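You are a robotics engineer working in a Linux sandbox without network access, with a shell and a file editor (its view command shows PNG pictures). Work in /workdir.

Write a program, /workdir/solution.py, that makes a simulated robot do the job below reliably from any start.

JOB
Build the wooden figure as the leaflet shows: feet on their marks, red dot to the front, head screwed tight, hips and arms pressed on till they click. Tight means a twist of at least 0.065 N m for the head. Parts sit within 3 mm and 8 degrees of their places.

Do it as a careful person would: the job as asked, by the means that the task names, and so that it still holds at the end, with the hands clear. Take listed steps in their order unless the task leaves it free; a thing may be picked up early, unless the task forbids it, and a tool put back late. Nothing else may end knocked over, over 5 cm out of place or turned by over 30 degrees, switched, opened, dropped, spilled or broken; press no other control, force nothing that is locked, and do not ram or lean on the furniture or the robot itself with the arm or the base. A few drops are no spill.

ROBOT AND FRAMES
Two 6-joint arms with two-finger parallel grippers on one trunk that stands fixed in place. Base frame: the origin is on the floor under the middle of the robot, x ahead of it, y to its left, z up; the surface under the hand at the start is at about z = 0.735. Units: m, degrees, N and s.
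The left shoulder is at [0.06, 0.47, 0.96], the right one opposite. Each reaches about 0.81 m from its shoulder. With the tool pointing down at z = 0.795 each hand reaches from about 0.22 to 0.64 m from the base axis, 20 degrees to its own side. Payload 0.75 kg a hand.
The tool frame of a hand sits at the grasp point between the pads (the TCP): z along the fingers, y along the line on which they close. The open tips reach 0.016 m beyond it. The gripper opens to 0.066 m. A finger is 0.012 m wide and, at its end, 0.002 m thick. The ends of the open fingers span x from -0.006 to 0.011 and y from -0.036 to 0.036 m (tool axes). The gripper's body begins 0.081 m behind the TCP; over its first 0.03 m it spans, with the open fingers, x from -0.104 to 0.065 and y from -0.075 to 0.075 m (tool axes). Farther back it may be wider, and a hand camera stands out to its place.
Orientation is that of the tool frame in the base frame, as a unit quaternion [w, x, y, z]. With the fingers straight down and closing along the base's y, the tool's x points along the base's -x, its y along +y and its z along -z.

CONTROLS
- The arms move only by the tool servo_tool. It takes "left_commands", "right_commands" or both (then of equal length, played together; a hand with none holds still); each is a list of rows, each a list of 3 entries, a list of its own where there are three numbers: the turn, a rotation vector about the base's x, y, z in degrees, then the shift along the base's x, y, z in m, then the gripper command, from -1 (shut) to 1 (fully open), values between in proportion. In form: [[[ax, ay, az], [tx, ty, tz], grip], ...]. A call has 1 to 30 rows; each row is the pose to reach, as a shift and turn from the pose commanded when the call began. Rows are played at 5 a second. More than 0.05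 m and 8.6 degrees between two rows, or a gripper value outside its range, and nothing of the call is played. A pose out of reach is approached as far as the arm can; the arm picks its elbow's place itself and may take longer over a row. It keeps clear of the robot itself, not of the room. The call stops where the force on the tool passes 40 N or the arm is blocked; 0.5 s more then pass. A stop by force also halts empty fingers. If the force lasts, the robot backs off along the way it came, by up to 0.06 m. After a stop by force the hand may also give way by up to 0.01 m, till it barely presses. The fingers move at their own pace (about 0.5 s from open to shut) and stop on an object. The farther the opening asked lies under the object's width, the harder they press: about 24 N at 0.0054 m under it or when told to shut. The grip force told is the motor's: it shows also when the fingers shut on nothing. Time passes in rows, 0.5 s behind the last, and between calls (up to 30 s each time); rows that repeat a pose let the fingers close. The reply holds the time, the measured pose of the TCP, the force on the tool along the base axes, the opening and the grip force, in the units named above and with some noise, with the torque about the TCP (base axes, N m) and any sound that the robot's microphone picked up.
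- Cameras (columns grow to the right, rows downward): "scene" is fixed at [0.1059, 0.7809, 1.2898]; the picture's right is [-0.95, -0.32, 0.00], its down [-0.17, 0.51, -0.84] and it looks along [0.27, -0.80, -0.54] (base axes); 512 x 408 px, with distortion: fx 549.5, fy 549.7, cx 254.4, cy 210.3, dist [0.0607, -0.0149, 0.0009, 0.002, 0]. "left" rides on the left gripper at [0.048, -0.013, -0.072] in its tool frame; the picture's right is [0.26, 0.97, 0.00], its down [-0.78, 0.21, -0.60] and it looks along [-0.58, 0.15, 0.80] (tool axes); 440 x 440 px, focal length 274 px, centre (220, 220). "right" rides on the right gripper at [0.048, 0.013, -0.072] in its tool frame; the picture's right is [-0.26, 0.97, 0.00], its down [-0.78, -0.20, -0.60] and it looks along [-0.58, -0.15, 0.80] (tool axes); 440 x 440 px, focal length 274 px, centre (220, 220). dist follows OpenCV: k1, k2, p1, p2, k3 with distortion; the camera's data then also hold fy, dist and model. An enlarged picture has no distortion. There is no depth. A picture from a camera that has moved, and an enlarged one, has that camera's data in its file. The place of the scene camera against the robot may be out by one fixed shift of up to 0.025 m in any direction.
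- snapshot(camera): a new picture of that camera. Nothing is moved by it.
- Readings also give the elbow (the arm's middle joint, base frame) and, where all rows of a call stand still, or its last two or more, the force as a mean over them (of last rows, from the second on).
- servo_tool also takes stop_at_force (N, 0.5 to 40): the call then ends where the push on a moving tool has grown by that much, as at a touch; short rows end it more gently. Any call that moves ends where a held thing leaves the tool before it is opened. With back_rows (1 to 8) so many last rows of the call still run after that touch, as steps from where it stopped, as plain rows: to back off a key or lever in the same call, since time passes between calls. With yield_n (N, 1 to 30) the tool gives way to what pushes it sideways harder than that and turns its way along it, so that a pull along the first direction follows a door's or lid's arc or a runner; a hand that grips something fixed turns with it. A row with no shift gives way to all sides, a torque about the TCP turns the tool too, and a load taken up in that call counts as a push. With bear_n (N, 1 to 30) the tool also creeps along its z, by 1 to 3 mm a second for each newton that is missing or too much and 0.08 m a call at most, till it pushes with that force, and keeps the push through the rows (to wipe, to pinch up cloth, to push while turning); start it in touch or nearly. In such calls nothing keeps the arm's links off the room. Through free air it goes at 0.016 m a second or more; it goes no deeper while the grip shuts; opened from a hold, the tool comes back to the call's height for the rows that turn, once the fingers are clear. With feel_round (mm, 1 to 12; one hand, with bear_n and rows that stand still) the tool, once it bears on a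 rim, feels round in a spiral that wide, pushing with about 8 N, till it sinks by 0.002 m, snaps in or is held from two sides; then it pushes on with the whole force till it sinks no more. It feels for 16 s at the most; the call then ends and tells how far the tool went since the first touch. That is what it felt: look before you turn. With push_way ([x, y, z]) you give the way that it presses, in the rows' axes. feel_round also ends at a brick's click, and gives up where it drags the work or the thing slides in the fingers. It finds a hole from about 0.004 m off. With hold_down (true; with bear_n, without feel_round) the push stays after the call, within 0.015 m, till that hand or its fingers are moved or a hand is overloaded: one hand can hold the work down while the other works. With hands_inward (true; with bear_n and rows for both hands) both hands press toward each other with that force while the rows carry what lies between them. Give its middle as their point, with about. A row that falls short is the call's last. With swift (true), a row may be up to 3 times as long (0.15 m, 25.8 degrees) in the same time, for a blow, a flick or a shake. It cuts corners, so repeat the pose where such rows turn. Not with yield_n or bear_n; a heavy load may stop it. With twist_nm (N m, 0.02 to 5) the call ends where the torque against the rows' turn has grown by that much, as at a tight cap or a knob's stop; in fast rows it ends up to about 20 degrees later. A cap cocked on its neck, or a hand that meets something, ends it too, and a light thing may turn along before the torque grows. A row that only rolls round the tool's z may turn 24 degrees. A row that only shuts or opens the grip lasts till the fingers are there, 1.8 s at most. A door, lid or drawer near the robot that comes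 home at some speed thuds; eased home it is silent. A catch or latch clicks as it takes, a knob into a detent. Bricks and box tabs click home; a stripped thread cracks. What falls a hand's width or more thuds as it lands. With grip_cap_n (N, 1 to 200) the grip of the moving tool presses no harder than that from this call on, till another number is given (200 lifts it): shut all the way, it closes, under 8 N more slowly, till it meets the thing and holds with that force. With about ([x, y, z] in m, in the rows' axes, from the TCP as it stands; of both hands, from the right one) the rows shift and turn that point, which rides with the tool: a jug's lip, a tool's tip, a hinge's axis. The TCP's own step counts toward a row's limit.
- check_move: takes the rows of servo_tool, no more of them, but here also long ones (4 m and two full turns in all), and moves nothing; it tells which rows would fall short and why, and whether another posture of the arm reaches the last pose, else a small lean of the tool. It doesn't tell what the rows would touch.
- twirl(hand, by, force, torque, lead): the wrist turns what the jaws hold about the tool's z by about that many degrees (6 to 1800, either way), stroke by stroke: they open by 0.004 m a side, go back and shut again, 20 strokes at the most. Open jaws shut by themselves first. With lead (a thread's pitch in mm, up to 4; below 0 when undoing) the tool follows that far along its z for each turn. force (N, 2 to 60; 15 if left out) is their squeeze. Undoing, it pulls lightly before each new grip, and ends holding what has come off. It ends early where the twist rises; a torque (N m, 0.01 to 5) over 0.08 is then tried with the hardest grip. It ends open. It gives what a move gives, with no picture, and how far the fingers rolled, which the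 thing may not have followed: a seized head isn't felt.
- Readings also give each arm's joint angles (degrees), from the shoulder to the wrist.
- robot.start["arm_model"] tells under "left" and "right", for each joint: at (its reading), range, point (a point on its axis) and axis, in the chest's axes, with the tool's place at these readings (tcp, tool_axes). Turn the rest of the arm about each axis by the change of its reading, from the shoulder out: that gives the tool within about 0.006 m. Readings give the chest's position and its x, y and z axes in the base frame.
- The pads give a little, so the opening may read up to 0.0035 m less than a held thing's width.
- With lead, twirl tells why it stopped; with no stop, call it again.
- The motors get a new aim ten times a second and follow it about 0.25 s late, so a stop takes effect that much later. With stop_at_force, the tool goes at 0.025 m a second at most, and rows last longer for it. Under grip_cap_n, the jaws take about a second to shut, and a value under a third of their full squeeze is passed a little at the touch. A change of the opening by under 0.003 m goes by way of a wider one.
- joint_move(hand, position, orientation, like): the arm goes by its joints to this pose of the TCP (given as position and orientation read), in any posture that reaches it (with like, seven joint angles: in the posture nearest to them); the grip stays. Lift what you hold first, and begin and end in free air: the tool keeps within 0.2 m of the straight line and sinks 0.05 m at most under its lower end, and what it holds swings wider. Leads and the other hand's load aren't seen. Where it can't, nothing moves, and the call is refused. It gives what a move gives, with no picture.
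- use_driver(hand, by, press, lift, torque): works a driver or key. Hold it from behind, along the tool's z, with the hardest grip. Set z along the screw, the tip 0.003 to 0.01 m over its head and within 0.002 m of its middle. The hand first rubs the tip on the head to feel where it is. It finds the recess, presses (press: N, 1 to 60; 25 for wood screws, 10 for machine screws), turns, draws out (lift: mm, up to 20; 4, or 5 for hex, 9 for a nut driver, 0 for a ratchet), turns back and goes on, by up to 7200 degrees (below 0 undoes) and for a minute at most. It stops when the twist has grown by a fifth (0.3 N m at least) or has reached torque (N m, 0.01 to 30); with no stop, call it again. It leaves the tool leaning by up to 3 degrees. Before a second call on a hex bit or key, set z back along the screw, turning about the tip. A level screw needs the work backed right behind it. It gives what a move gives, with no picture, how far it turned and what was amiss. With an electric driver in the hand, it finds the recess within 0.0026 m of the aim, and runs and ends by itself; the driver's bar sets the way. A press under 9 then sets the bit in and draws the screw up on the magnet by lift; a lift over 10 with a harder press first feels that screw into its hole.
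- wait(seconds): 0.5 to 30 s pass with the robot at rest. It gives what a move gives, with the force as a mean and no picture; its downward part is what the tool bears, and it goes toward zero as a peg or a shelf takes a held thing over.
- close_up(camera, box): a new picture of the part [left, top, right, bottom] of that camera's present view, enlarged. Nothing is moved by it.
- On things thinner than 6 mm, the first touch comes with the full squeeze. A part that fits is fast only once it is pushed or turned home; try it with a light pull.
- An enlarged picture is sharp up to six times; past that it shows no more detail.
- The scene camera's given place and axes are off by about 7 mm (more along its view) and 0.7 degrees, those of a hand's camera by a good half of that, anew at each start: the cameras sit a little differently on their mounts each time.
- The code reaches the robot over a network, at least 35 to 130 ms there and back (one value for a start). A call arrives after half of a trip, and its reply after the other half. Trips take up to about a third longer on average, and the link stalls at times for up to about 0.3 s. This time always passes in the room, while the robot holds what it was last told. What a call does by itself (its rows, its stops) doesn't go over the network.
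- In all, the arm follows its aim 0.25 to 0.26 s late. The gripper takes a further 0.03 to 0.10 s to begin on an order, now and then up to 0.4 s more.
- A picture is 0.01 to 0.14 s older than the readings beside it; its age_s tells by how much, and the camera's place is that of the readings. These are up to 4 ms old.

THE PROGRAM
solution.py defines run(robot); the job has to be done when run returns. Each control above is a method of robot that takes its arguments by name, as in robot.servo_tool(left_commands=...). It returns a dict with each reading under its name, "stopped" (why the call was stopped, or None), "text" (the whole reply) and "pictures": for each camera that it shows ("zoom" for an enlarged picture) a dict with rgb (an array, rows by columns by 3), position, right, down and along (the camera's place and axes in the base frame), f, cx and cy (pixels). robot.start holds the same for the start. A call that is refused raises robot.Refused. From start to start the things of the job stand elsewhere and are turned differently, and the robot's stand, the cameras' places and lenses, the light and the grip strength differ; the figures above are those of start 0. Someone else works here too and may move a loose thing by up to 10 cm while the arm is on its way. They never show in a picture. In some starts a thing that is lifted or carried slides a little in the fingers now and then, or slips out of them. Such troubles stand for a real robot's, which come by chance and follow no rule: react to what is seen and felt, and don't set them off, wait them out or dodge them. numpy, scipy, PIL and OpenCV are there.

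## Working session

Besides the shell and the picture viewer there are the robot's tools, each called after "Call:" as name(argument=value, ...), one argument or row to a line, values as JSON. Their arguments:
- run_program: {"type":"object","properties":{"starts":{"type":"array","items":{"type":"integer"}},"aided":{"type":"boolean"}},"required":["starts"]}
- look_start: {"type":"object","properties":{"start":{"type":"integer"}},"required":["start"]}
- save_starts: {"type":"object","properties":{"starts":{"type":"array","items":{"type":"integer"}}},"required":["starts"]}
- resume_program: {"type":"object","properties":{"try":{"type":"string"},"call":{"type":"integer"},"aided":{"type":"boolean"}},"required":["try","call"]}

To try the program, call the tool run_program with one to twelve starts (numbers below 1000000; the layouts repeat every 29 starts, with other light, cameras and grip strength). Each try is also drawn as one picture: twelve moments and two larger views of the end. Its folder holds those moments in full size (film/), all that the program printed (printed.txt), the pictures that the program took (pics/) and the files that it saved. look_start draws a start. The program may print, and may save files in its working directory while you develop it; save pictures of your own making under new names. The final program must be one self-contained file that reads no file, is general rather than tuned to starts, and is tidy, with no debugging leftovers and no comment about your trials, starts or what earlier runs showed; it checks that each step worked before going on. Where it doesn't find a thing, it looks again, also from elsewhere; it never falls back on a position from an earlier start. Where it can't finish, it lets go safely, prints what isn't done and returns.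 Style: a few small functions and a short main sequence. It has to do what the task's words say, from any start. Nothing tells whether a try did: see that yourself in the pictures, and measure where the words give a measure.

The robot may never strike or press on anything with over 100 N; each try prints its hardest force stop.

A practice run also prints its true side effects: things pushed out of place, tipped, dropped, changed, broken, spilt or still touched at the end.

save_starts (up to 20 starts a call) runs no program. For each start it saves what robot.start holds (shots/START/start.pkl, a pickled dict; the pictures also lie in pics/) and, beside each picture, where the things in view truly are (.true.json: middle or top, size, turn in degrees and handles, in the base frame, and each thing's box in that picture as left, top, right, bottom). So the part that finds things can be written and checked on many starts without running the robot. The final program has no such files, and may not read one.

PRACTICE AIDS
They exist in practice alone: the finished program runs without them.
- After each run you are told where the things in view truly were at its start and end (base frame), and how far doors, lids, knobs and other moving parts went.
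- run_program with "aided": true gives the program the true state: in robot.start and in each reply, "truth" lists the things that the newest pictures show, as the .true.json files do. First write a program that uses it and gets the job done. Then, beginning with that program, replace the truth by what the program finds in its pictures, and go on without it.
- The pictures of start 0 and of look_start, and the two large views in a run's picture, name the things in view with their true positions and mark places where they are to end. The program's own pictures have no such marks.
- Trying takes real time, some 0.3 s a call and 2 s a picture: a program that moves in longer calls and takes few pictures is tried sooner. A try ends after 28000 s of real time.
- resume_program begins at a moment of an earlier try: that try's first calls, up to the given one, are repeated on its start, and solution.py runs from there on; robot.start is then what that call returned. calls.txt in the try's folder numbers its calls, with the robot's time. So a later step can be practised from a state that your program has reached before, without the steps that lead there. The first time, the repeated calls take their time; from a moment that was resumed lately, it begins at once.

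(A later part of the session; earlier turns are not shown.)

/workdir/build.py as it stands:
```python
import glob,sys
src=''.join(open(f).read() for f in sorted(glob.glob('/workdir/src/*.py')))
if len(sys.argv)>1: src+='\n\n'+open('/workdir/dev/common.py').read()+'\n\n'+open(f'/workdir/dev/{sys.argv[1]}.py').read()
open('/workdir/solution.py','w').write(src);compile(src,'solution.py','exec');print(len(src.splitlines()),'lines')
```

```bash
cd /workdir && cat src/i_handle.py src/j_main.py
```

```text
# ---------------------------------------------------------------- picking parts up and putting them on

TIGHT = 0.125
COARSE, FINE = [0.008, 0.006, 0.004, 0.003, 0.002], [0.003, 0.002, 0.0012, 0.0007, 0.0005]


def turns_of(name):
    """Turns about its upright axis that leave a part as it is."""
    return spin(2, rad(ALL_ROUND if name in ROUND else [0, 180] if name == "hips" else [0]))


def refind(world, hand, thing, reaches):
    """Corrects the pose of a loose part from a close look; tells how much of its outline was found."""
    view = hand.look(thing.middle, 0.022 + norm(thing.skin - thing.middle, axis=1).max())
    tilt, height = (0.04, 0.002) if hand.other.held else (0.008, 0.0007)
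    return refine(world, [view], thing, [tilt, tilt, 0.06, 0.004, 0.004, height], reaches)


def grasp(world, plan):
    """Closes the fingers on a part, after closer and closer looks at it."""
    hand, thing, world.handled = plan.hand, plan.thing, plan.thing
    set_opening(world, hand, plan.width + SPARE)
    travel(world, hand, backed(thing.pose @ plan.grasp, APPROACH), 0.003)
    if refind(world, hand, thing, COARSE + FINE[2:]) < 0.36 and not hand.other.held:
        raise Trouble(f"the {thing.name} is not where it was")
    hand.settle(backed(thing.pose @ plan.grasp, 0.018), 0.002, 2)
    refind(world, hand, thing, FINE)
    hand.line(backed(thing.pose @ plan.grasp, 0.002), 0.008)
    hand.settle(thing.pose @ plan.grasp, 0.001)
    hand.open_to(0)
    if not max(plan.width - 0.0045, 0.0012) < hand.opening < plan.width + 0.003:
        raise Trouble(f"the fingers did not get hold of the {thing.name}")
    hand.held, hand.hold = thing, inv(hand.tool) @ thing.pose @ plan.grasp @ inv(plan.held)
    hand.hold[1, 3] = inv(plan.held)[1, 3]


def pick(world, plan):
    """Takes a part, lifts it unless it is on the figure, and passes it on if so planned; gives the last plan."""
    hand, thing = plan.hand, plan.thing
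    travel_home(world, hand.other)
    grasp(world, plan)
    if not world.holds(thing.name, thing.pose):
        lifted = raised(hand.tool, 0.03)
        hand.line(lifted, 0.008)
        hand.settle(lifted, 0.006)
    if plan.then:
        travel(world, hand, plan.goal @ inv(hand.hold), 0.002)
        origin, thing.pose = thing.pose, hand.tool @ hand.hold
        try:
            grasp(world, plan.then)
            let_go(hand)
            travel_home(world, hand)
        finally:
            thing.pose = origin
    return plan.then or plan


def let_go(hand):
    if hand.held:
        hand.held.pose, hand.held = hand.tool @ hand.hold, None
    hand.open_to(hand.opening + 0.009)
    hand.line(backed(hand.tool, 0.045))


def set_down(world, hand, goal):
    """Puts the held thing on the table at the goal pose."""
    thing, tool = hand.held, goal @ inv(hand.hold)
    travel(world, hand, raised(tool, 0.02), 0.002)
    hand.settle(raised(tool, 0.004), 0.0015, 2)
    hand.line(raised(tool, -0.002 if thing.name == "base" else 0), 0.003)
    let_go(hand)
    thing.pose = placed(goal, np.r_[thing.pose[:2, 3], goal[2, 3]])


def put_away(world, hand):
    """Sets the held thing down where it came from or at a free spot; failing that, right below the hand."""
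    thing = hand.held
    goals = np.concatenate([thing.pose[None]] + (resting_poses(world, thing) if thing.name != "base" else []))
    score = place_merit(world, hand, thing, goals @ inv(hand.hold), np.full(len(goals), hand.opening + 0.003), 0.01)
    for goal in goals[np.argsort(0.02 * np.arange(len(goals)) - score - goals[:, 2, 2])[:3]]:
        with suppress(Trouble):
            hand.line(raised(hand.tool, 0.012))
            set_down(world, hand, goal)
        if not hand.held:
            return
    load = apply(hand.tool, np.vstack([load_of(thing, hand.hold), BALLS[:, :3]]))
    drops = np.arange(0, 0.4, 0.002)
    blocked = world.room([thing]).distance(load - drops[:, None, None] * UP).min(1) < 0.002
    with suppress(Trouble):
        hand.line(raised(hand.tool, -drops[blocked.argmax()]), 0.004, touching=True)
    let_go(hand)


def empty_hands(world, hands):
    """Lets go safely of whatever the hands hold."""
    for hand in sorted(hands, key=lambda hand: hand.held is not None):
        if hand.held and hand.opening > 0.0015 and not world.holds(hand.held.name, hand.tool @ hand.hold):
            put_away(world, hand)
        elif hand.held or hand.grip == -1:
            let_go(hand)


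def move_over(world, plans):
    """Carries out the best of the plans to put a thing elsewhere on the table; tells whether there was one."""
    plan = best_of(world, plans)
    if plan:
        pick(world, plan)
        set_down(world, plan.hand, plan.goal)
        if refind(world, plan.hand, plan.thing, COARSE + FINE[2:]) < 0.42:
            raise Trouble(f"the {plan.thing.name} does not rest as it was put down")
    return plan is not None


def shift_base(world, hands):
    """Takes the bare base by its rods and sets it where both hands work well, facing the robot."""
    base, parts, ground = Thing("base", world.base), world.loose, world.ground
    world.base, world.loose = None, parts + [base]
    try:
        site = base_site(world, base)
        if norm(site - base.pose[:3, 3]) > 0:
            way = np.linspace(site, base.pose[:3, 3], 8, endpoint=False)
            world.ground = np.where(cKDTree(way[:, :2]).query(MAP[..., :2])[0] < 0.095, np.nan, ground)
            for part in itertools.compress(parts, in_the_way(parts, way).any(1)):
                move_over(world, relay_plans(world, hands, part, partial(standing_plans, world, hands)))
        rim = cKDTree(base.skin)
        for _ in range(3):
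            if not move_over(world, base_plans(world, hands, base, site)):
                break
            parts = [part for part in parts if rim.query(part.skin)[0].min() > 0.004]
    finally:
        with suppress(Trouble):
            empty_hands(world, hands)
        world.base, world.loose, world.ground = settled(base.pose), parts, ground


def make_way(world, hands, thing):
    """Moves the nearest of a part's neighbours elsewhere; tells whether one could be moved."""
    others = sorted(world.loose, key=lambda other: norm(other.middle - thing.middle))[1:]
    return any(move_over(world, relay_plans(world, hands, other, partial(standing_plans, world, hands)))
               for other in others if norm(other.middle - thing.middle) < 0.17)


def fetch(world, hands, step):
    """Takes a part with a grasp that serves for the step: at once, from the other hand, or after moving things over."""
    things = [thing for thing in world.loose if thing.name == step.name]
    if not things:
        raise Trouble(f"the {step.name} is nowhere to be seen")
    placed_on = [thing for thing in things if world.holds(thing.name, thing.pose)]
    goals = world.seat(step) @ turns_of(step.name)
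    if placed_on:
        things, goals = placed_on, goals[[norm(turn_of(goals @ inv(placed_on[0].pose)), axis=1).argmin()]]
    direct, handed = (partial(planner, world, hands, goals=goals, step=step) for planner in (plans_for, handover_plans))
    for _ in range(5):
        for planner in [direct] if placed_on else [direct, handed]:
            plan = best_of(world, [plan for thing in things for plan in planner(thing)])
            if plan:
                return pick(world, plan)
        moved = not placed_on and any(move_over(world, relay_plans(world, hands, thing, onward))
                                      for onward in (direct, partial(standing_plans, world, hands)) for thing in things)
        if not moved and not (world.setbacks and make_way(world, hands, things[0])):
            break
    raise Trouble(f"there is no way to bring the {step.name} to the figure")


class Fitting:
    """Puts the part in one hand onto the figure, while the other hand's camera watches from the side."""

    def __init__(self, world, plan, step):
        self.world, self.hand, self.thing, self.step = world, plan.hand, plan.thing, step
        self.turn, self.slide = inv(world.seat(step)) @ plan.goal, step.slide / 1000
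        self.bias, self.post, self.views = np.zeros(6), None, []
        self.shunned = [step.place[0] * world.base[:3, 0]] if step.name.endswith("arm") else []

    def tool_at(self, height):
        """The tool pose that holds the part in line, at a height above its seat."""
        return self.world.seat(self.step) @ shift(0, 0, height) @ self.turn @ inv(self.hand.hold)

    def miss(self):
        """Where the part is, as a turn and shift from its seat in the seat's axes."""
        return gap(self.turn, inv(self.world.seat(self.step)) @ self.hand.tool @ self.hand.hold)

    def measure(self, windows, reaches, yaw_spread=0.02):
        """Fits part and figure to pictures of the windows (hand, point, radius); gives the share found of each."""
        world, hand = self.world, self.hand
        self.views = views = [looker.look(point, radius) for looker, point, radius in windows]
        part, pivot = hand.tool @ hand.hold, shift(*windows[0][1])
        around = [(BACKGROUND[thing.name], thing.pose) for thing in world.loose if thing is not self.thing]

        def base(x):
            return nudge(pivot, x[:6]) @ inv(pivot) @ world.base

        def scene(x):
            things = [(self.thing.shape, nudge(part, x[6:12]))] + world.bodies(base(x), x[18:]) + around
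            return [view.bodies(things, nudge(view.camera, x[12:18] * (looker is not hand)))
                    for view, (looker, _, _) in zip(views, windows)]

        spread = np.r_[0.004, 0.004, yaw_spread, 0.003, 0.003, 0.002, np.repeat([0.05, 0.002, 0.004, 0.002], 3), SLACK]
        result = fit(views, scene, spread, reaches, np.r_[np.zeros(12), self.bias, world.slack])
        world.base, world.slack = base(result.x), result.x[18:]
        hand.hold, self.bias = inv(hand.tool) @ nudge(part, result.x[6:12]), result.x[12:18]
        for view in views[1:]:
            view.camera = nudge(view.camera, self.bias)
        if self.thing.name in ROUND:
            self.turn = spin(2, heading((inv(world.seat(self.step)) @ hand.tool @ hand.hold)[:, 0]))
        support = np.array(result.support)
        return share(support[:, 0]), share(support[:, 1:2 + len(world.done)].reshape(-1, 2))

    def close_look(self, reaches=FINE):
        hand, name = self.hand, self.thing.name
        point = (hand.tool @ hand.hold)[:3, 3] + (-0.005 if name.endswith("arm") else 0.008) * UP
        windows = [(looker, point, 0.035 if name in ("neck", "waist") else 0.05) for looker in (hand, hand.other)]
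        if name.endswith("arm"):
            windows = [(hand, point - 0.025 * UP, 0.07), (hand.other, point, 0.025),
                       (hand.other, apply(self.world.base, 0.18 * UP), 0.07)]
        return self.measure(windows, reaches, 0.02 if self.step.support == "base" else 0.002)

    def faces_front(self):
        """Whether the last pictures show the part's toe or red dot where it is taken to be; if not, notes where."""
        part, turn = Thing(self.thing.name, self.hand.tool @ self.hand.hold), 0.0
        if part.name == "shin":
            others = [thing for thing in self.world.figure + self.world.loose if thing is not self.thing]
            turn = toe_turn(self.views, part, others)
        elif part.name == "chest" and dot_balance(self.views, part) < -0.6:
            turn = np.pi
        if abs(turn) < rad(12):
            return True
        self.hand.hold = self.hand.hold @ spin(2, turn)
        return False

    def look_at_marks(self):
        """Takes the base's turn from its marks alone, since the parts on it have play."""
        world = self.world
        marks, parts = apply(world.base, np.array([0, 0.009, 0])), world.background()[1:]
        views = [looker.look(marks, 0.04) for looker in (self.hand, self.hand.other)]

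        def scene(x):
            things = [(SHAPES["base"][:2], world.base @ spin(2, x[0]))] + parts
            return shifted_scene(views, things, x[1:])

        result = fit(views, scene, [0.03] + [0.002] * 4, FINE)
        if share([support[0] for support in result.support]) > 0.5:
            world.base = world.base @ spin(2, result.x[0])

    def watch(self):
        """Brings the other hand to a new post, and takes the measure of the figure and the part."""
        world, hand, seated = self.world, self.hand, self.tool_at(0)
        passes = np.array([hand.tool, self.tool_at(self.slide / 2), seated, backed(seated, 0.045)])
        tip = min(world.tip(self.step), (hand.tool @ hand.hold)[:3, 3], key=lambda point: point[2])
        self.post = observer_post(world, hand, passes, tip, self.shunned)
        self.shunned.append((self.post @ hand.other.mount)[:3, 3] - tip)
        travel(world, hand.other, self.post, 0.01)
        centre = (world.tip(self.step) + world.base[:3, 3]) / 2
        windows = [(looker, centre + 0.01 * UP, 0.07 + 0.7 * (centre[2] - DISC)) for looker in (hand, hand.other)]
        if self.measure(windows, COARSE)[1] < 0.3:
            raise Trouble("the figure is not where it should be")
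        if self.step.support != "base":
            self.look_at_marks()
        found, _ = self.close_look()
        if not self.faces_front() or found < 0.3:
            raise Trouble(f"the {self.thing.name} is not in the fingers as it should be")

    def follow(self):
        """Takes a close look; a part that is no longer in the fingers as it was is lifted clear of the tip."""
        if self.close_look()[0] < 0.3 and self.close_look(COARSE + FINE[2:])[0] < 0.4:
            self.hand.line(raised(self.hand.tool, self.slide + 0.016 - self.miss()[5]), 0.006)
            raise Trouble(f"the {self.thing.name} has slipped in the fingers")

    def probe(self, offset):
        """Lowers the part, so many mm off along the watching camera's line of sight; tells whether the tip went in."""
        hand, aside = self.hand, shift(*unit(self.shunned[-1] * [1, 1, 0]) * offset / 1000)
        self.follow()
        hand.settle(aside @ self.tool_at(self.slide + 0.003), 0.0008, 3)
        hand.line(aside @ self.tool_at(self.slide - 0.007), 0.003, touching=True)
        self.follow()
        depth, off_line = self.slide - self.miss()[5], norm(self.miss()[3:5])
        if depth > 0.0015 and off_line < (0.0024 if depth < 0.004 else 0.004):
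            return True
        hand.line(raised(hand.tool, max(0.007, depth + 0.004)))
        return False

    def engage(self):
        """Brings the part over the tip and onto it; after a few misses it is watched from elsewhere."""
        confirm_base(self.world, self.hand.other)
        for offsets in ((0, 0, 1.3, -1.3), (0, 0, -1.3, 1.3), (0, 1.3, -1.3, 2.3, -2.3)):
            travel(self.world, self.hand, self.tool_at(self.slide + 0.016), 0.003)
            self.watch()
            self.hand.settle(self.tool_at(self.slide + 0.006), 0.0015, 2)
            if any(map(self.probe, offsets)):
                return
        raise Trouble(f"the {self.thing.name} does not go on")

    def lower(self, height):
        """Slides the part down to a height above its seat, in stages.

        Where it sticks, it is lined up anew and pushed a little farther; a round part that keeps sticking
        is left to slide the last bit by itself.
        """
        jams = 0
        while jams < 10:
            stage = max(self.miss()[5] - 0.025, height)
            self.hand.line(self.tool_at(stage - 0.002 * min(jams, 4)), 0.006, touching=True)
            if self.miss()[5] > max(stage, 0) + 0.005:
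                self.hand.line(self.tool_at(self.miss()[5] + 0.003))
                self.follow()
                self.hand.settle(self.tool_at(self.miss()[5]), 0.0008, 2)
                jams += 1
                if self.thing.name in SLIDING and jams > 1 and self.miss()[5] < min(0.025, self.slide - 0.008):
                    return
            elif stage == height:
                return
        raise Trouble(f"the {self.thing.name} does not slide down")

    def press(self):
        """Pushes the part down harder and harder, keeping it in line, till it has clicked."""
        lead = np.zeros(6)
        for depth in np.arange(0.003, 0.04, 0.004):
            self.hand.line(nudge(self.tool_at(-depth), lead), 0.004, touching=True)
            if self.hand.rig.clicks > self.world.clicks:
                return self.hand.line(self.tool_at(0))
            lead[:5] += 0.7 * gap(self.hand.tool, self.tool_at(0))[:5]
        raise Trouble(f"the {self.thing.name} does not click")

    def check(self, leeway):
        """Looks whether the part, now let go, sits in its place and is turned by no more than the leeway."""
        travel(self.world, self.hand.other, self.post, 0.01)
        if self.thing.name in SLIDING:
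            self.thing.pose = self.world.seat(self.step) @ self.turn
        self.hand.hold = inv(self.hand.tool) @ self.thing.pose
        found, _ = self.close_look(COARSE[2:3] + FINE)
        self.thing.pose, miss = self.hand.tool @ self.hand.hold, self.miss()
        if found < 0.3 or not self.world.holds(self.thing.name, self.thing.pose) or not self.faces_front():
            raise Trouble(f"the {self.thing.name} is not on the figure as it should be")
        return norm(miss[3:]) < 0.0028 and abs(miss[2]) < leeway


def swept_by(hand):
    """Joint angles that the last joint passes in a whole stroke."""
    return np.c_[np.tile(hand.q[:5], (12, 1)), rad(np.arange(-165, 180, 30))]


def steady(world, hand):
    """Takes hold of the figure by its hips, clear of the other hand's strokes."""
    hips, grasps = world.figure[5], grasps_of("hips", "steady")
    room = Room([world.room().tree.data, arm_skin(hand.other, swept_by(hand.other), 0.04)])
    tools = hips.pose @ grasps.tool
    paths = np.stack([backed(tools, back) for back in (0, 0.02, APPROACH + 0.01)], 1)
    score = merit(hand, room, paths, grasps.width + SPARE) - grasps.penalty - abs(lean_of(tools) - 70) / 60
    if score.max() == -np.inf:
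        raise Trouble("the hips cannot be held")
    grasp, width = grasps.tool[score.argmax()], grasps.width[score.argmax()]
    set_opening(world, hand, width + SPARE)
    travel(world, hand, backed(hips.pose @ grasp, APPROACH + 0.01), 0.003)
    hand.line(backed(hips.pose @ grasp, 0.002), 0.008)
    hand.settle(hips.pose @ grasp, 0.001)
    hand.open_to(0)
    if abs(hand.opening - width) > 0.006:
        raise Trouble("the fingers did not get hold of the hips")


def screw_on(world, hand):
    """Turns the head in long strokes till a fresh grip can no longer turn it with the tightening twist."""
    grip, width = raised(hand.tool, -0.003), hand.opening
    steady(world, hand.other)
    trial = False
    for _ in range(16):
        angle, step = (rad(40), 4) if trial else (rad(160) - hand.q[5], 18)
        firm = "torque" in (hand.roll(angle, step, twist_nm=TIGHT)["stopped"] or "")
        if firm and trial:
            return
        trial = firm
        hand.open_to(width + 0.013)
        hand.roll(rad(-150) - hand.q[5], 23)
        hand.settle(grip @ spin(2, heading((inv(grip) @ hand.tool)[:, 0])), 0.0025, 2)
        hand.open_to(0)
        if abs(hand.opening - width) > 0.004:
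            raise Trouble("the head is not between the fingers")
    raise Trouble("the head does not get tight")


# ---------------------------------------------------------------- the job

def put_on(world, fitting):
    """Brings the part in the hand to its seat, makes it fast there, and lets go."""
    hand, name = fitting.hand, fitting.step.name
    set_opening(world, hand.other, FULL_OPENING)
    if world.holds(name, fitting.thing.pose):
        fitting.watch()
    else:
        fitting.engage()
    if name == "head":
        screw_on(world, hand)
    else:
        fitting.lower(0.003)
        fitting.follow()
        if name in CLICKING:
            fitting.press()
        else:
            fitting.lower(-0.004)
    let_go(hand)
    if name == "head":
        let_go(hand.other)


def recheck_first_foot(world, fitting):
    """Opens the other shin's step again, unless the fingers have passed that shin without turning it."""
    fitting.step = world.done[0]
    fitting.thing = world.reopen(fitting.step)
    if fitting.check(rad(4)):
        world.finish(fitting.thing)


def carry_out(world, hands, step):
    """Does one step of the leaflet, and sets the part right again till it passes the check."""
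    for leeway in {"chest": (3, 4, 6), "shin": (3.5, 4.5, 6)}.get(step.name, (5.5, 5.5, 6.5)):
        fitting = Fitting(world, fetch(world, hands, step), step)
        put_on(world, fitting)
        if fitting.check(rad(leeway)):
            break
    else:
        raise Trouble(f"the {step.name} does not sit in its place")
    world.clicks = fitting.hand.rig.clicks
    world.finish(fitting.thing)
    if len(world.done) == 2 and world.reopened < 3:
        recheck_first_foot(world, fitting)


def clear_hands(world, hands):
    """Lets go of everything, and takes the hands out of the way."""
    empty_hands(world, hands)
    go_home(world, hands)


def build(world, hands):
    """Looks over the table and does all the steps that are left."""
    if world.base is None:
        calibrate(world, hands)
    else:
        clear_hands(world, hands)
        inspect(world, hands)
    survey(world, hands)
    if not world.done and not any(world.holds(thing.name, thing.pose) for thing in world.loose):
        shift_base(world, hands)
        if missing_parts(world):
            survey(world, hands)
    while world.todo:
        carry_out(world, hands, world.todo[0])


def keep_trying(task, world, hands):
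    """Repeats a task after each setback till it is through, or till too many come without a step getting done."""
    world.setbacks = 0
    while world.setbacks < 8:
        try:
            return task(world, hands)
        except (Trouble, ValueError, IndexError, cv2.error) as trouble:
            print("Setback:", trouble)
            world.setbacks += 1


def run(robot):
    hands, world = Rig(robot).hands, World()
    keep_trying(build, world, hands)
    keep_trying(clear_hands, world, hands)
    left = [step.name for step in world.todo]
    print("Not done: " + ", ".join(left) if left else "The figure is built.")
```

```bash
cd /workdir && python3 build.py full
```

```text
2478 lines
```

Call:
run_program(
  starts=[73,36,37,38,43,49,51,57],
  aided=true,
)

```text
start 73: the program ran to its end; ended at 1624 s after 1124 calls; force stops 0; side effects: none; picture: runs/034_start73/film.png
truly, at the start (base frame, m): figure base middle [0.433, -0.027, 0.807], turned 5.0 degrees; shin with foot middle [0.54, 0.231, 0.763], turned 5.0 degrees; thigh middle [0.55, 0.104, 0.775], turned -115.0 degrees; shin with foot middle [0.613, 0.205, 0.763], turned -70.0 degrees; thigh middle [0.597, -0.019, 0.763], turned 127.0 degrees; waist ball middle [0.652, -0.183, 0.742], turned 109.0 degrees; chest piece middle [0.584, -0.223, 0.768], turned -49.0 degrees; neck middle [0.343, -0.142, 0.74], turned 156.0 degrees; hips with spine middle [0.604, 0.031, 0.786], turned -12.0 degrees; head middle [0.506, -0.246, 0.764], turned -90.0 degrees; hanging arm middle [0.454, 0.114, 0.742], turned -171.0 degrees; waving arm middle [0.427, -0.194, 0.742], turned -127.0 degrees; leg parts board middle [0.59, 0.131, 0.751], turned -88.0 degrees; trunk parts board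 middle [0.56, -0.187, 0.749], turned -90.0 degrees; yellow t-shirt middle [0.552, 0.369, 0.761], its own corners (two of the hem, then the upper outer ends) [[0.57, 0.361, 0.736], [0.536, 0.419, 0.736], [0.514, 0.456, 0.74], [0.619, 0.296, 0.736]], the middle of its top edge [0.552, 0.484, 0.736], 24% lying open
truly, at the end (base frame, m): figure base middle [0.386, 0.086, 0.807], turned -90.0 degrees; shin with foot middle [0.377, 0.099, 0.783], turned -93.0 degrees; thigh middle [0.386, 0.099, 0.839], turned -112.0 degrees; shin with foot middle [0.377, 0.072, 0.783], turned -87.0 degrees; thigh middle [0.386, 0.073, 0.839], turned 169.0 degrees; waist ball middle [0.386, 0.086, 0.902], turned 164.0 degrees; chest piece middle [0.386, 0.086, 0.93], turned -98.0 degrees; neck middle [0.385, 0.086, 0.957], turned 59.0 degrees; hips with spine middle [0.386, 0.086, 0.919], turned -89.0 degrees; head middle [0.386, 0.086, 0.979], turned 103.0 degrees; hanging arm middle [0.391, 0.134, 0.899], turned -91.0 degrees; waving arm middle [0.382, 0.016, 0.965], turned -90.0 degrees; yellow t-shirt middle [0.552, 0.369, 0.761], its own corners (two of the hem, then the upper outer ends) [[0.57, 0.361, 0.736], [0.536, 0.419, 0.736], [0.514, 0.456, 0.74], [0.619, 0.296, 0.736]], the middle of its top edge [0.552, 0.484, 0.736], 24% lying open
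Setback: the shin does not slide down
Setback: there is no way to bring the waist to the figure
Setback: the neck is not where it was
The figure is built.

start 36: the program ran to its end; ended at 1325 s after 901 calls; force stops 0; side effects: none; picture: runs/034_start36/film.png
truly, at the start (base frame, m): figure base middle [0.413, 0.067, 0.807], turned -88.0 degrees; shin with foot middle [0.447, 0.273, 0.775], turned -54.0 degrees; thigh middle [0.253, 0.106, 0.763], turned -35.0 degrees; shin with foot middle [0.516, 0.195, 0.763], turned 84.0 degrees; thigh middle [0.322, 0.318, 0.763], turned 147.0 degrees; waist ball middle [0.492, -0.177, 0.742], turned -46.0 degrees; chest piece middle [0.269, 0.039, 0.756], turned 40.0 degrees; neck middle [0.47, -0.097, 0.752], turned -173.0 degrees; hips with spine middle [0.319, -0.173, 0.786], turned -16.0 degrees; head middle [0.43, -0.141, 0.764], turned -119.0 degrees; hanging arm middle [0.286, 0.198, 0.742], turned -169.0 degrees; waving arm middle [0.311, -0.078, 0.742], turned -135.0 degrees; trunk parts board middle [0.474, -0.091, 0.749], turned -86.0 degrees; leg parts board middle [0.454, 0.252, 0.751], turned -89.0 degrees; leaflet middle [0.683, 0.075, 0.868], turned -91.0 degrees; yellow t-shirt middle [0.452, 0.469, 0.761], its own corners (two of the hem, then the upper outer ends) [[0.47, 0.461, 0.736], [0.436, 0.52, 0.736], [0.414, 0.556, 0.74], [0.518, 0.396, 0.736]], the middle of its top edge [0.452, 0.584, 0.736], 24% lying open
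truly, at the end (base frame, m): figure base middle [0.378, 0.079, 0.807], turned -89.0 degrees; shin with foot middle [0.369, 0.067, 0.783], turned -90.0 degrees; thigh middle [0.378, 0.067, 0.839], turned 25.0 degrees; shin with foot middle [0.369, 0.091, 0.783], turned -88.0 degrees; thigh middle [0.378, 0.092, 0.839], turned 47.0 degrees; waist ball middle [0.378, 0.079, 0.902], turned -59.0 degrees; chest piece middle [0.378, 0.079, 0.93], turned -89.0 degrees; neck middle [0.377, 0.079, 0.957], turned -116.0 degrees; hips with spine middle [0.378, 0.079, 0.919], turned 91.0 degrees; head middle [0.378, 0.079, 0.979], turned -61.0 degrees; hanging arm middle [0.377, 0.127, 0.899], turned -90.0 degrees; waving arm middle [0.38, 0.008, 0.965], turned -88.0 degrees; yellow t-shirt middle [0.452, 0.469, 0.761], its own corners (two of the hem, then the upper outer ends) [[0.47, 0.461, 0.736], [0.436, 0.52, 0.736], [0.414, 0.556, 0.74], [0.518, 0.396, 0.736]], the middle of its top edge [0.452, 0.584, 0.736], 24% lying open; leg parts board middle [0.454, 0.252, 0.751], turned -89.0 degrees
Setback: the shin is not in the fingers as it should be
Setback: there is no free path for the left hand
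The figure is built.

start 37: the program ran to its end; ended at 1302 s after 871 calls; force stops 0; side effects: none; picture: runs/034_start37/film.png
truly, at the start (base frame, m): figure base middle [0.393, 0.034, 0.807], turned -84.0 degrees; shin with foot middle [0.482, 0.264, 0.775], turned -9.0 degrees; thigh middle [0.496, -0.005, 0.763], turned -69.0 degrees; shin with foot middle [0.528, 0.302, 0.763], turned 95.0 degrees; thigh middle [0.279, -0.001, 0.763], turned -137.0 degrees; waist ball middle [0.287, 0.052, 0.742], turned 154.0 degrees; chest piece middle [0.524, -0.109, 0.768], turned 26.0 degrees; neck middle [0.419, -0.097, 0.752], turned -91.0 degrees; hips with spine middle [0.552, -0.179, 0.786], turned 104.0 degrees; head middle [0.419, -0.175, 0.764], turned 31.0 degrees; hanging arm middle [0.281, 0.186, 0.742], turned -160.0 degrees; waving arm middle [0.313, -0.143, 0.742], turned -157.0 degrees; leg parts board middle [0.461, 0.233, 0.751], turned -79.0 degrees; trunk parts board middle [0.46, -0.137, 0.749], turned -90.0 degrees; yellow t-shirt middle [0.452, 0.419, 0.761], its own corners (two of the hem, then the upper outer ends) [[0.47, 0.411, 0.736], [0.436, 0.47, 0.736], [0.414, 0.506, 0.74], [0.518, 0.346, 0.736]], the middle of its top edge [0.452, 0.534, 0.736], 24% lying open; leaflet middle [0.689, -0.005, 0.868], turned -90.0 degrees
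truly, at the end (base frame, m): figure base middle [0.341, 0.054, 0.807], turned -92.0 degrees; shin with foot middle [0.333, 0.067, 0.783], turned -92.0 degrees; thigh middle [0.34, 0.041, 0.839], turned -22.0 degrees; shin with foot middle [0.332, 0.041, 0.783], turned -92.0 degrees; thigh middle [0.342, 0.066, 0.839], turned -173.0 degrees; waist ball middle [0.342, 0.054, 0.902], turned 104.0 degrees; chest piece middle [0.341, 0.054, 0.93], turned -90.0 degrees; neck middle [0.341, 0.054, 0.957], turned -87.0 degrees; hips with spine middle [0.341, 0.054, 0.919], turned 90.0 degrees; head middle [0.341, 0.054, 0.979], turned -136.0 degrees; hanging arm middle [0.341, 0.102, 0.899], turned -89.0 degrees; waving arm middle [0.342, -0.017, 0.965], turned -89.0 degrees; yellow t-shirt middle [0.452, 0.419, 0.761], its own corners (two of the hem, then the upper outer ends) [[0.47, 0.411, 0.736], [0.436, 0.47, 0.736], [0.414, 0.506, 0.74], [0.518, 0.346, 0.736]], the middle of its top edge [0.452, 0.534, 0.736], 24% lying open; leg parts board middle [0.461, 0.233, 0.751], turned -79.0 degrees; trunk parts board middle [0.46, -0.137, 0.749], turned -90.0 degrees
Setback: the head is not where it was
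The figure is built.

start 38: the program ran to its end; ended at 1129 s after 840 calls; force stops 0; side effects: none; picture: runs/034_start38/film.png
truly, at the start (base frame, m): figure base middle [0.404, 0.033, 0.807], turned -171.0 degrees; shin with foot middle [0.244, 0.032, 0.763], turned 158.0 degrees; thigh middle [0.589, 0.259, 0.763], turned -2.0 degrees; shin with foot middle [0.531, 0.059, 0.763], turned -52.0 degrees; thigh middle [0.4, 0.257, 0.763], turned 78.0 degrees; waist ball middle [0.488, -0.175, 0.754], turned -38.0 degrees; chest piece middle [0.543, -0.102, 0.756], turned -80.0 degrees; neck middle [0.536, -0.037, 0.74], turned 25.0 degrees; hips with spine middle [0.331, -0.233, 0.786], turned 51.0 degrees; head middle [0.424, -0.187, 0.764], turned -90.0 degrees; hanging arm middle [0.295, 0.201, 0.742], turned -162.0 degrees; waving arm middle [0.317, -0.136, 0.742], turned -130.0 degrees; trunk parts board middle [0.46, -0.137, 0.749], turned -90.0 degrees; leg parts board middle [0.46, 0.185, 0.751], turned -90.0 degrees; leaflet middle [0.692, -0.016, 0.868], turned -89.0 degrees
truly, at the end (base frame, m): figure base middle [0.342, 0.047, 0.807], turned -86.0 degrees; shin with foot middle [0.332, 0.059, 0.783], turned -86.0 degrees; thigh middle [0.343, 0.034, 0.839], turned -62.0 degrees; shin with foot middle [0.335, 0.034, 0.783], turned -84.0 degrees; thigh middle [0.341, 0.061, 0.839], turned 12.0 degrees; waist ball middle [0.342, 0.047, 0.902], turned -25.0 degrees; chest piece middle [0.343, 0.047, 0.93], turned -87.0 degrees; neck middle [0.343, 0.047, 0.957], turned 50.0 degrees; hips with spine middle [0.342, 0.047, 0.919], turned 94.0 degrees; head middle [0.342, 0.047, 0.979], turned -13.0 degrees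; hanging arm middle [0.34, 0.095, 0.899], turned -86.0 degrees; waving arm middle [0.348, -0.024, 0.965], turned -85.0 degrees; yellow t-shirt middle [0.452, 0.419, 0.761], its own corners (two of the hem, then the upper outer ends) [[0.47, 0.411, 0.736], [0.436, 0.469, 0.736], [0.414, 0.506, 0.74], [0.519, 0.346, 0.736]], the middle of its top edge [0.452, 0.534, 0.736], 24% lying open; leg parts board middle [0.46, 0.185, 0.751], turned -90.0 degrees; trunk parts board middle [0.459, -0.138, 0.749], turned -90.0 degrees
Setback: the waist is not where it was
The figure is built.

start 43: the program ran to its end; ended at 1249 s after 886 calls; force stops 0; side effects: none; picture: runs/034_start43/film.png
truly, at the start (base frame, m): figure base middle [0.399, 0.029, 0.807], turned -100.0 degrees; shin with foot middle [0.544, 0.072, 0.763], turned 128.0 degrees; thigh middle [0.475, 0.265, 0.763], turned -33.0 degrees; shin with foot middle [0.552, 0.163, 0.763], turned -100.0 degrees; thigh middle [0.259, -0.029, 0.763], turned 156.0 degrees; waist ball middle [0.27, 0.06, 0.742], turned 45.0 degrees; chest piece middle [0.355, -0.226, 0.756], turned 141.0 degrees; neck middle [0.432, -0.24, 0.74], turned -46.0 degrees; hips with spine middle [0.526, -0.202, 0.798], turned 116.0 degrees; head middle [0.444, -0.139, 0.764], turned -45.0 degrees; hanging arm middle [0.322, 0.211, 0.742], turned -142.0 degrees; waving arm middle [0.309, -0.115, 0.742], turned -110.0 degrees; leg parts board middle [0.46, 0.185, 0.751], turned -90.0 degrees; trunk parts board middle [0.46, -0.137, 0.749], turned -90.0 degrees; yellow t-shirt middle [0.452, 0.419, 0.761], its own corners (two of the hem, then the upper outer ends) [[0.47, 0.411, 0.736], [0.436, 0.469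, 0.736], [0.414, 0.506, 0.74], [0.519, 0.346, 0.736]], the middle of its top edge [0.452, 0.534, 0.736], 24% lying open; leaflet middle [0.691, -0.008, 0.868], turned -88.0 degrees
truly, at the end (base frame, m): figure base middle [0.353, 0.06, 0.807], turned -91.0 degrees; shin with foot middle [0.343, 0.047, 0.783], turned -90.0 degrees; thigh middle [0.353, 0.046, 0.839], turned 158.0 degrees; shin with foot middle [0.344, 0.072, 0.783], turned -88.0 degrees; thigh middle [0.354, 0.073, 0.839], turned 156.0 degrees; waist ball middle [0.353, 0.06, 0.902], turned -11.0 degrees; chest piece middle [0.353, 0.06, 0.93], turned -91.0 degrees; neck middle [0.353, 0.06, 0.957], turned -53.0 degrees; hips with spine middle [0.353, 0.06, 0.919], turned 89.0 degrees; head middle [0.353, 0.06, 0.979], turned -13.0 degrees; hanging arm middle [0.354, 0.108, 0.899], turned -90.0 degrees; waving arm middle [0.352, -0.011, 0.965], turned -92.0 degrees; yellow t-shirt middle [0.452, 0.419, 0.761], its own corners (two of the hem, then the upper outer ends) [[0.47, 0.411, 0.736], [0.436, 0.469, 0.736], [0.414, 0.506, 0.74], [0.519, 0.346, 0.736]], the middle of its top edge [0.452, 0.534, 0.736], 24% lying open; leg parts board middle [0.46, 0.185, 0.751], turned -90.0 degrees; trunk parts board middle [0.46, -0.137, 0.749], turned -90.0 degrees
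Setback: the base has been moved
The figure is built.

start 49: the program ran to its end; ended at 1033 s after 792 calls; force stops 0; side effects: none; picture: runs/034_start49/film.png
truly, at the start (base frame, m): figure base middle [0.384, 0.08, 0.807], turned -87.0 degrees; shin with foot middle [0.355, 0.328, 0.763], turned 34.0 degrees; thigh middle [0.463, 0.304, 0.763], turned -118.0 degrees; shin with foot middle [0.545, 0.299, 0.763], turned -139.0 degrees; thigh middle [0.548, 0.18, 0.763], turned 36.0 degrees; waist ball middle [0.48, 0.137, 0.742], turned -104.0 degrees; chest piece middle [0.52, 0.072, 0.756], turned -18.0 degrees; neck middle [0.503, -0.195, 0.74], turned 107.0 degrees; hips with spine middle [0.451, -0.186, 0.786], turned -126.0 degrees; head middle [0.441, -0.101, 0.764], turned 133.0 degrees; hanging arm middle [0.319, 0.236, 0.742], turned 180.0 degrees; waving arm middle [0.303, -0.077, 0.742], turned -145.0 degrees; trunk parts board middle [0.482, -0.085, 0.749], turned -84.0 degrees; leg parts board middle [0.46, 0.235, 0.751], turned -90.0 degrees; leaflet middle [0.685, 0.036, 0.868], turned -92.0 degrees
truly, at the end (base frame, m): figure base middle [0.34, 0.061, 0.807], turned -91.0 degrees; shin with foot middle [0.331, 0.074, 0.783], turned -89.0 degrees; thigh middle [0.34, 0.074, 0.839], turned 160.0 degrees; shin with foot middle [0.33, 0.048, 0.783], turned -91.0 degrees; thigh middle [0.34, 0.048, 0.839], turned -25.0 degrees; waist ball middle [0.34, 0.061, 0.902], turned -104.0 degrees; chest piece middle [0.34, 0.061, 0.93], turned -89.0 degrees; neck middle [0.34, 0.061, 0.957], turned 129.0 degrees; hips with spine middle [0.34, 0.061, 0.919], turned -89.0 degrees; head middle [0.34, 0.061,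 0.979], turned -151.0 degrees; hanging arm middle [0.339, 0.109, 0.899], turned -87.0 degrees; waving arm middle [0.34, -0.01, 0.965], turned -90.0 degrees; yellow t-shirt middle [0.452, 0.469, 0.761], its own corners (two of the hem, then the upper outer ends) [[0.47, 0.461, 0.736], [0.436, 0.52, 0.736], [0.414, 0.556, 0.74], [0.518, 0.396, 0.736]], the middle of its top edge [0.452, 0.584, 0.736], 24% lying open; leg parts board middle [0.46, 0.235, 0.751], turned -90.0 degrees
The figure is built.

start 51: the program ran to its end; ended at 947 s after 720 calls; force stops 0; side effects: none; picture: runs/034_start51/film.png
truly, at the start (base frame, m): figure base middle [0.373, 0.081, 0.807], turned -85.0 degrees; shin with foot middle [0.27, 0.079, 0.763], turned 164.0 degrees; thigh middle [0.492, 0.148, 0.763], turned -83.0 degrees; shin with foot middle [0.504, 0.052, 0.763], turned -119.0 degrees; thigh middle [0.493, 0.307, 0.763], turned -45.0 degrees; waist ball middle [0.479, -0.18, 0.742], turned 9.0 degrees; chest piece middle [0.516, -0.127, 0.768], turned 168.0 degrees; neck middle [0.528, 0.111, 0.74], turned 67.0 degrees; hips with spine middle [0.347, -0.186, 0.786], turned -18.0 degrees; head middle [0.424, -0.137, 0.764], turned -90.0 degrees; hanging arm middle [0.316, 0.245, 0.742], turned -166.0 degrees; waving arm middle [0.308, -0.102, 0.742], turned -149.0 degrees; trunk parts board middle [0.46, -0.087, 0.749], turned -90.0 degrees; leg parts board middle [0.46, 0.235, 0.751], turned -90.0 degrees
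truly, at the end (base frame, m): figure base middle [0.375, 0.076, 0.807], turned -87.0 degrees; shin with foot middle [0.366, 0.087, 0.783], turned -83.0 degrees; thigh middle [0.375, 0.062, 0.839], turned -152.0 degrees; shin with foot middle [0.367, 0.062, 0.783], turned -88.0 degrees; thigh middle [0.374, 0.088, 0.839], turned -126.0 degrees; waist ball middle [0.375, 0.076, 0.902], turned 9.0 degrees; chest piece middle [0.375, 0.075, 0.93], turned -86.0 degrees; neck middle [0.374, 0.076, 0.957], turned 8.0 degrees; hips with spine middle [0.375, 0.076, 0.919], turned -87.0 degrees; head middle [0.375, 0.076, 0.979], turned -3.0 degrees; hanging arm middle [0.372, 0.123, 0.899], turned -87.0 degrees; waving arm middle [0.38, 0.005, 0.965], turned -86.0 degrees; yellow t-shirt middle [0.452, 0.469, 0.761], its own corners (two of the hem, then the upper outer ends) [[0.47, 0.461, 0.736], [0.436, 0.519, 0.736], [0.414, 0.556, 0.74], [0.519, 0.396, 0.736]], the middle of its top edge [0.452, 0.584, 0.736], 24% lying open; leg parts board middle [0.46, 0.235, 0.751], turned -90.0 degrees
The figure is built.

start 57: the program ran to its end; ended at 955 s after 710 calls; force stops 0; side effects: none; picture: runs/034_start57/film.png
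truly, at the start (base frame, m): figure base middle [0.365, -0.027, 0.807], turned -87.0 degrees; shin with foot middle [0.248, 0.104, 0.763], turned 115.0 degrees; thigh middle [0.319, 0.215, 0.763], turned 8.0 degrees; shin with foot middle [0.545, -0.017, 0.763], turned 21.0 degrees; thigh middle [0.406, 0.131, 0.775], turned -179.0 degrees; waist ball middle [0.412, -0.284, 0.742], turned -56.0 degrees; chest piece middle [0.5, -0.125, 0.768], turned -21.0 degrees; neck middle [0.465, -0.039, 0.74], turned 119.0 degrees; hips with spine middle [0.557, -0.242, 0.786], turned 63.0 degrees; head middle [0.424, -0.237, 0.764], turned -90.0 degrees; hanging arm middle [0.335, 0.132, 0.742], turned -171.0 degrees; waving arm middle [0.296, -0.192, 0.742], turned -126.0 degrees; trunk parts board middle [0.46, -0.187, 0.749], turned -90.0 degrees; leg parts board middle [0.455, 0.123, 0.751], turned -98.0 degrees
truly, at the end (base frame, m): figure base middle [0.316, -0.038, 0.807], turned -88.0 degrees; shin with foot middle [0.306, -0.025, 0.783], turned -88.0 degrees; thigh middle [0.315, -0.025, 0.839], turned -126.0 degrees; shin with foot middle [0.308, -0.05, 0.783], turned -91.0 degrees; thigh middle [0.316, -0.05, 0.839], turned 159.0 degrees; waist ball middle [0.317, -0.038, 0.902], turned -34.0 degrees; chest piece middle [0.316, -0.038, 0.93], turned -88.0 degrees; neck middle [0.316, -0.038, 0.957], turned 149.0 degrees; hips with spine middle [0.316, -0.038, 0.919], turned 92.0 degrees; head middle [0.316, -0.038, 0.979], turned 10.0 degrees; hanging arm middle [0.314, 0.01, 0.899], turned -86.0 degrees; waving arm middle [0.319, -0.109, 0.965], turned -88.0 degrees; yellow t-shirt middle [0.452, 0.369, 0.761], its own corners (two of the hem, then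 the upper outer ends) [[0.47, 0.361, 0.736], [0.436, 0.419, 0.736], [0.414, 0.456, 0.74], [0.519, 0.296, 0.736]], the middle of its top edge [0.452, 0.484, 0.736], 24% lying open; trunk parts board middle [0.46, -0.187, 0.749], turned -90.0 degrees
The figure is built.
```

```bash
cd /workdir && grep -n "check \|TROUBLE\|END" runs/034_start73/log.txt | sed -E 's/shi\([^)]*\) //g; s/thi\([^)]*\) //g' | cut -c1-330
```

```text
62:[251 341s cpu72] check OK shin miss [-0.43  0.31 -2.4   0.53 -0.16  0.3 ] TRUE base[0.378, 0.102] y-87.0 shi(15,9,28 y-3 t0)
88:[347 441s cpu77] TROUBLE the shin does not slide down ['build', 'build', 'carry_out', 'put_on', 'lower'] TRUE base[0.381, 0.091] y-89.0 shi(-12,8,34 y0 t0)
112:[426 574s cpu91] check OK shin miss [-0.45 -0.12 -0.52 -0.38 -0.44 -0.2 ] TRUE base[0.381, 0.091] y-89.0 shi(-14,8,28 y3 t0)
115:[428 574s cpu91] check OK shin miss [-0.51 -0.9  -3.59  0.87  0.16 -0.01] TRUE base[0.381, 0.091] y-89.0 shi(-14,8,28 y3 t0)
132:[473 634s cpu96] check OK thigh miss [ 0.09 -0.    0.   -0.13 -0.2  -1.19] TRUE base[0.381, 0.091] y-89.0 shi(-14,8,28 y3 t0)
149:[515 685s cpu99] check OK thigh miss [-0.05 -0.   -0.   -0.03 -0.06 -0.8 ] TRUE base[0.381, 0.091] y-89.0 thi(-13,-1,84 y-87 t0)
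166:[559 741s cpu102] check OK hips miss [-0.13  0.29  0.17 -0.06  0.05 -0.21] TRUE base[0.381, 0.091] y-89.0 hip(0,0,164 y0 t0)
172:[559 741s cpu104] TROUBLE there is no way to bring the waist to the figure ['keep_trying', 'build', 'build', 'carry_out', 'fetch'] TRUE base[0.381, 0.091] y-89.0 hip(0,0,164 y0 t0)
210:[719 970s cpu136] check OK waist miss [ 0.24  0.25  0.   -0.01  0.12  0.19] TRUE base[0.381, 0.091] y-89.0 wai(0,0,147 y-102 t0) hip(0,0,164 y0 t0)
228:[767 1032s cpu141] check OK chest miss [ 0.08  0.15 -0.49 -0.59 -0.22 -0.38] TRUE base[0.381, 0.091] y-89.0 wai(0,0,147 y-102 t0) che(-0,-1,175 y0 t0) hip(0,0,164 y0 t0)
232:[775 1050s cpu143] TROUBLE the neck is not where it was ['build', 'carry_out', 'fetch', 'pick', 'grasp'] TRUE base[0.381, 0.091] y-89.0 wai(0,0,147 y-102 t0) che(-0,-1,175 y0 t0) hip(0,0,164 y0 t0)
262:[907 1257s cpu160] check OK neck miss [-0.17 -0.16 -0.   -0.04  0.76  0.42] TRUE base[0.381, 0.091] y-89.0 wai(1,-0,147 y-108 t0) che(0,0,175 y-10 t0) nec(0,0,202 y147 t0) hip(0,0,164 y0 t0)
296:[1023 1494s cpu191] check OK head miss [ 0.4  -4.47 -0.09  0.78 -0.19 -0.09] TRUE base[0.385, 0.085] y-92.0 wai(1,0,147 y-106 t0) che(0,0,175 y-8 t0) nec(-0,1,202 y148 t0) hip(0,0,164 y0 t0) hea(0,0,224 y-167 t0)
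314:[1070 1554s cpu195] check OK hanging arm miss [ 0.44 -1.05 -1.15 -1.6  -0.74  0.76] TRUE base[0.386, 0.086] y-90.0 wai(1,1,147 y-107 t0) che(1,0,175 y-8 t0) nec(0,1,202 y148 t0) hip(0,0,164 y0 t0) hea(0,0,224 y-167 t0) han(48,-5,144 y-1 t0)
332:[1121 1611s cpu199] check OK waving arm miss [-0.3   0.31  0.5   0.08  0.63 -0.03] TRUE base[0.386, 0.086] y-90.0 wai(0,0,147 y-106 t0) che(0,0,175 y-8 t0) nec(0,1,202 y149 t0) hip(0,0,164 y1 t0) hea(0,0,224 y-167 t0) han(48,-5,144 y-1 t0) wav(-70,4,210 y0 t0)
334:[1124 1624s cpu200] END base[0.386, 0.086] y-90.0 wai(0,0,147 y-106 t0) che(0,0,175 y-8 t0) nec(0,1,202 y149 t0) hip(0,0,164 y1 t0) hea(0,0,224 y-167 t0) han(48,-5,144 y-1 t0) wav(-70,4,210 y0 t0)
```

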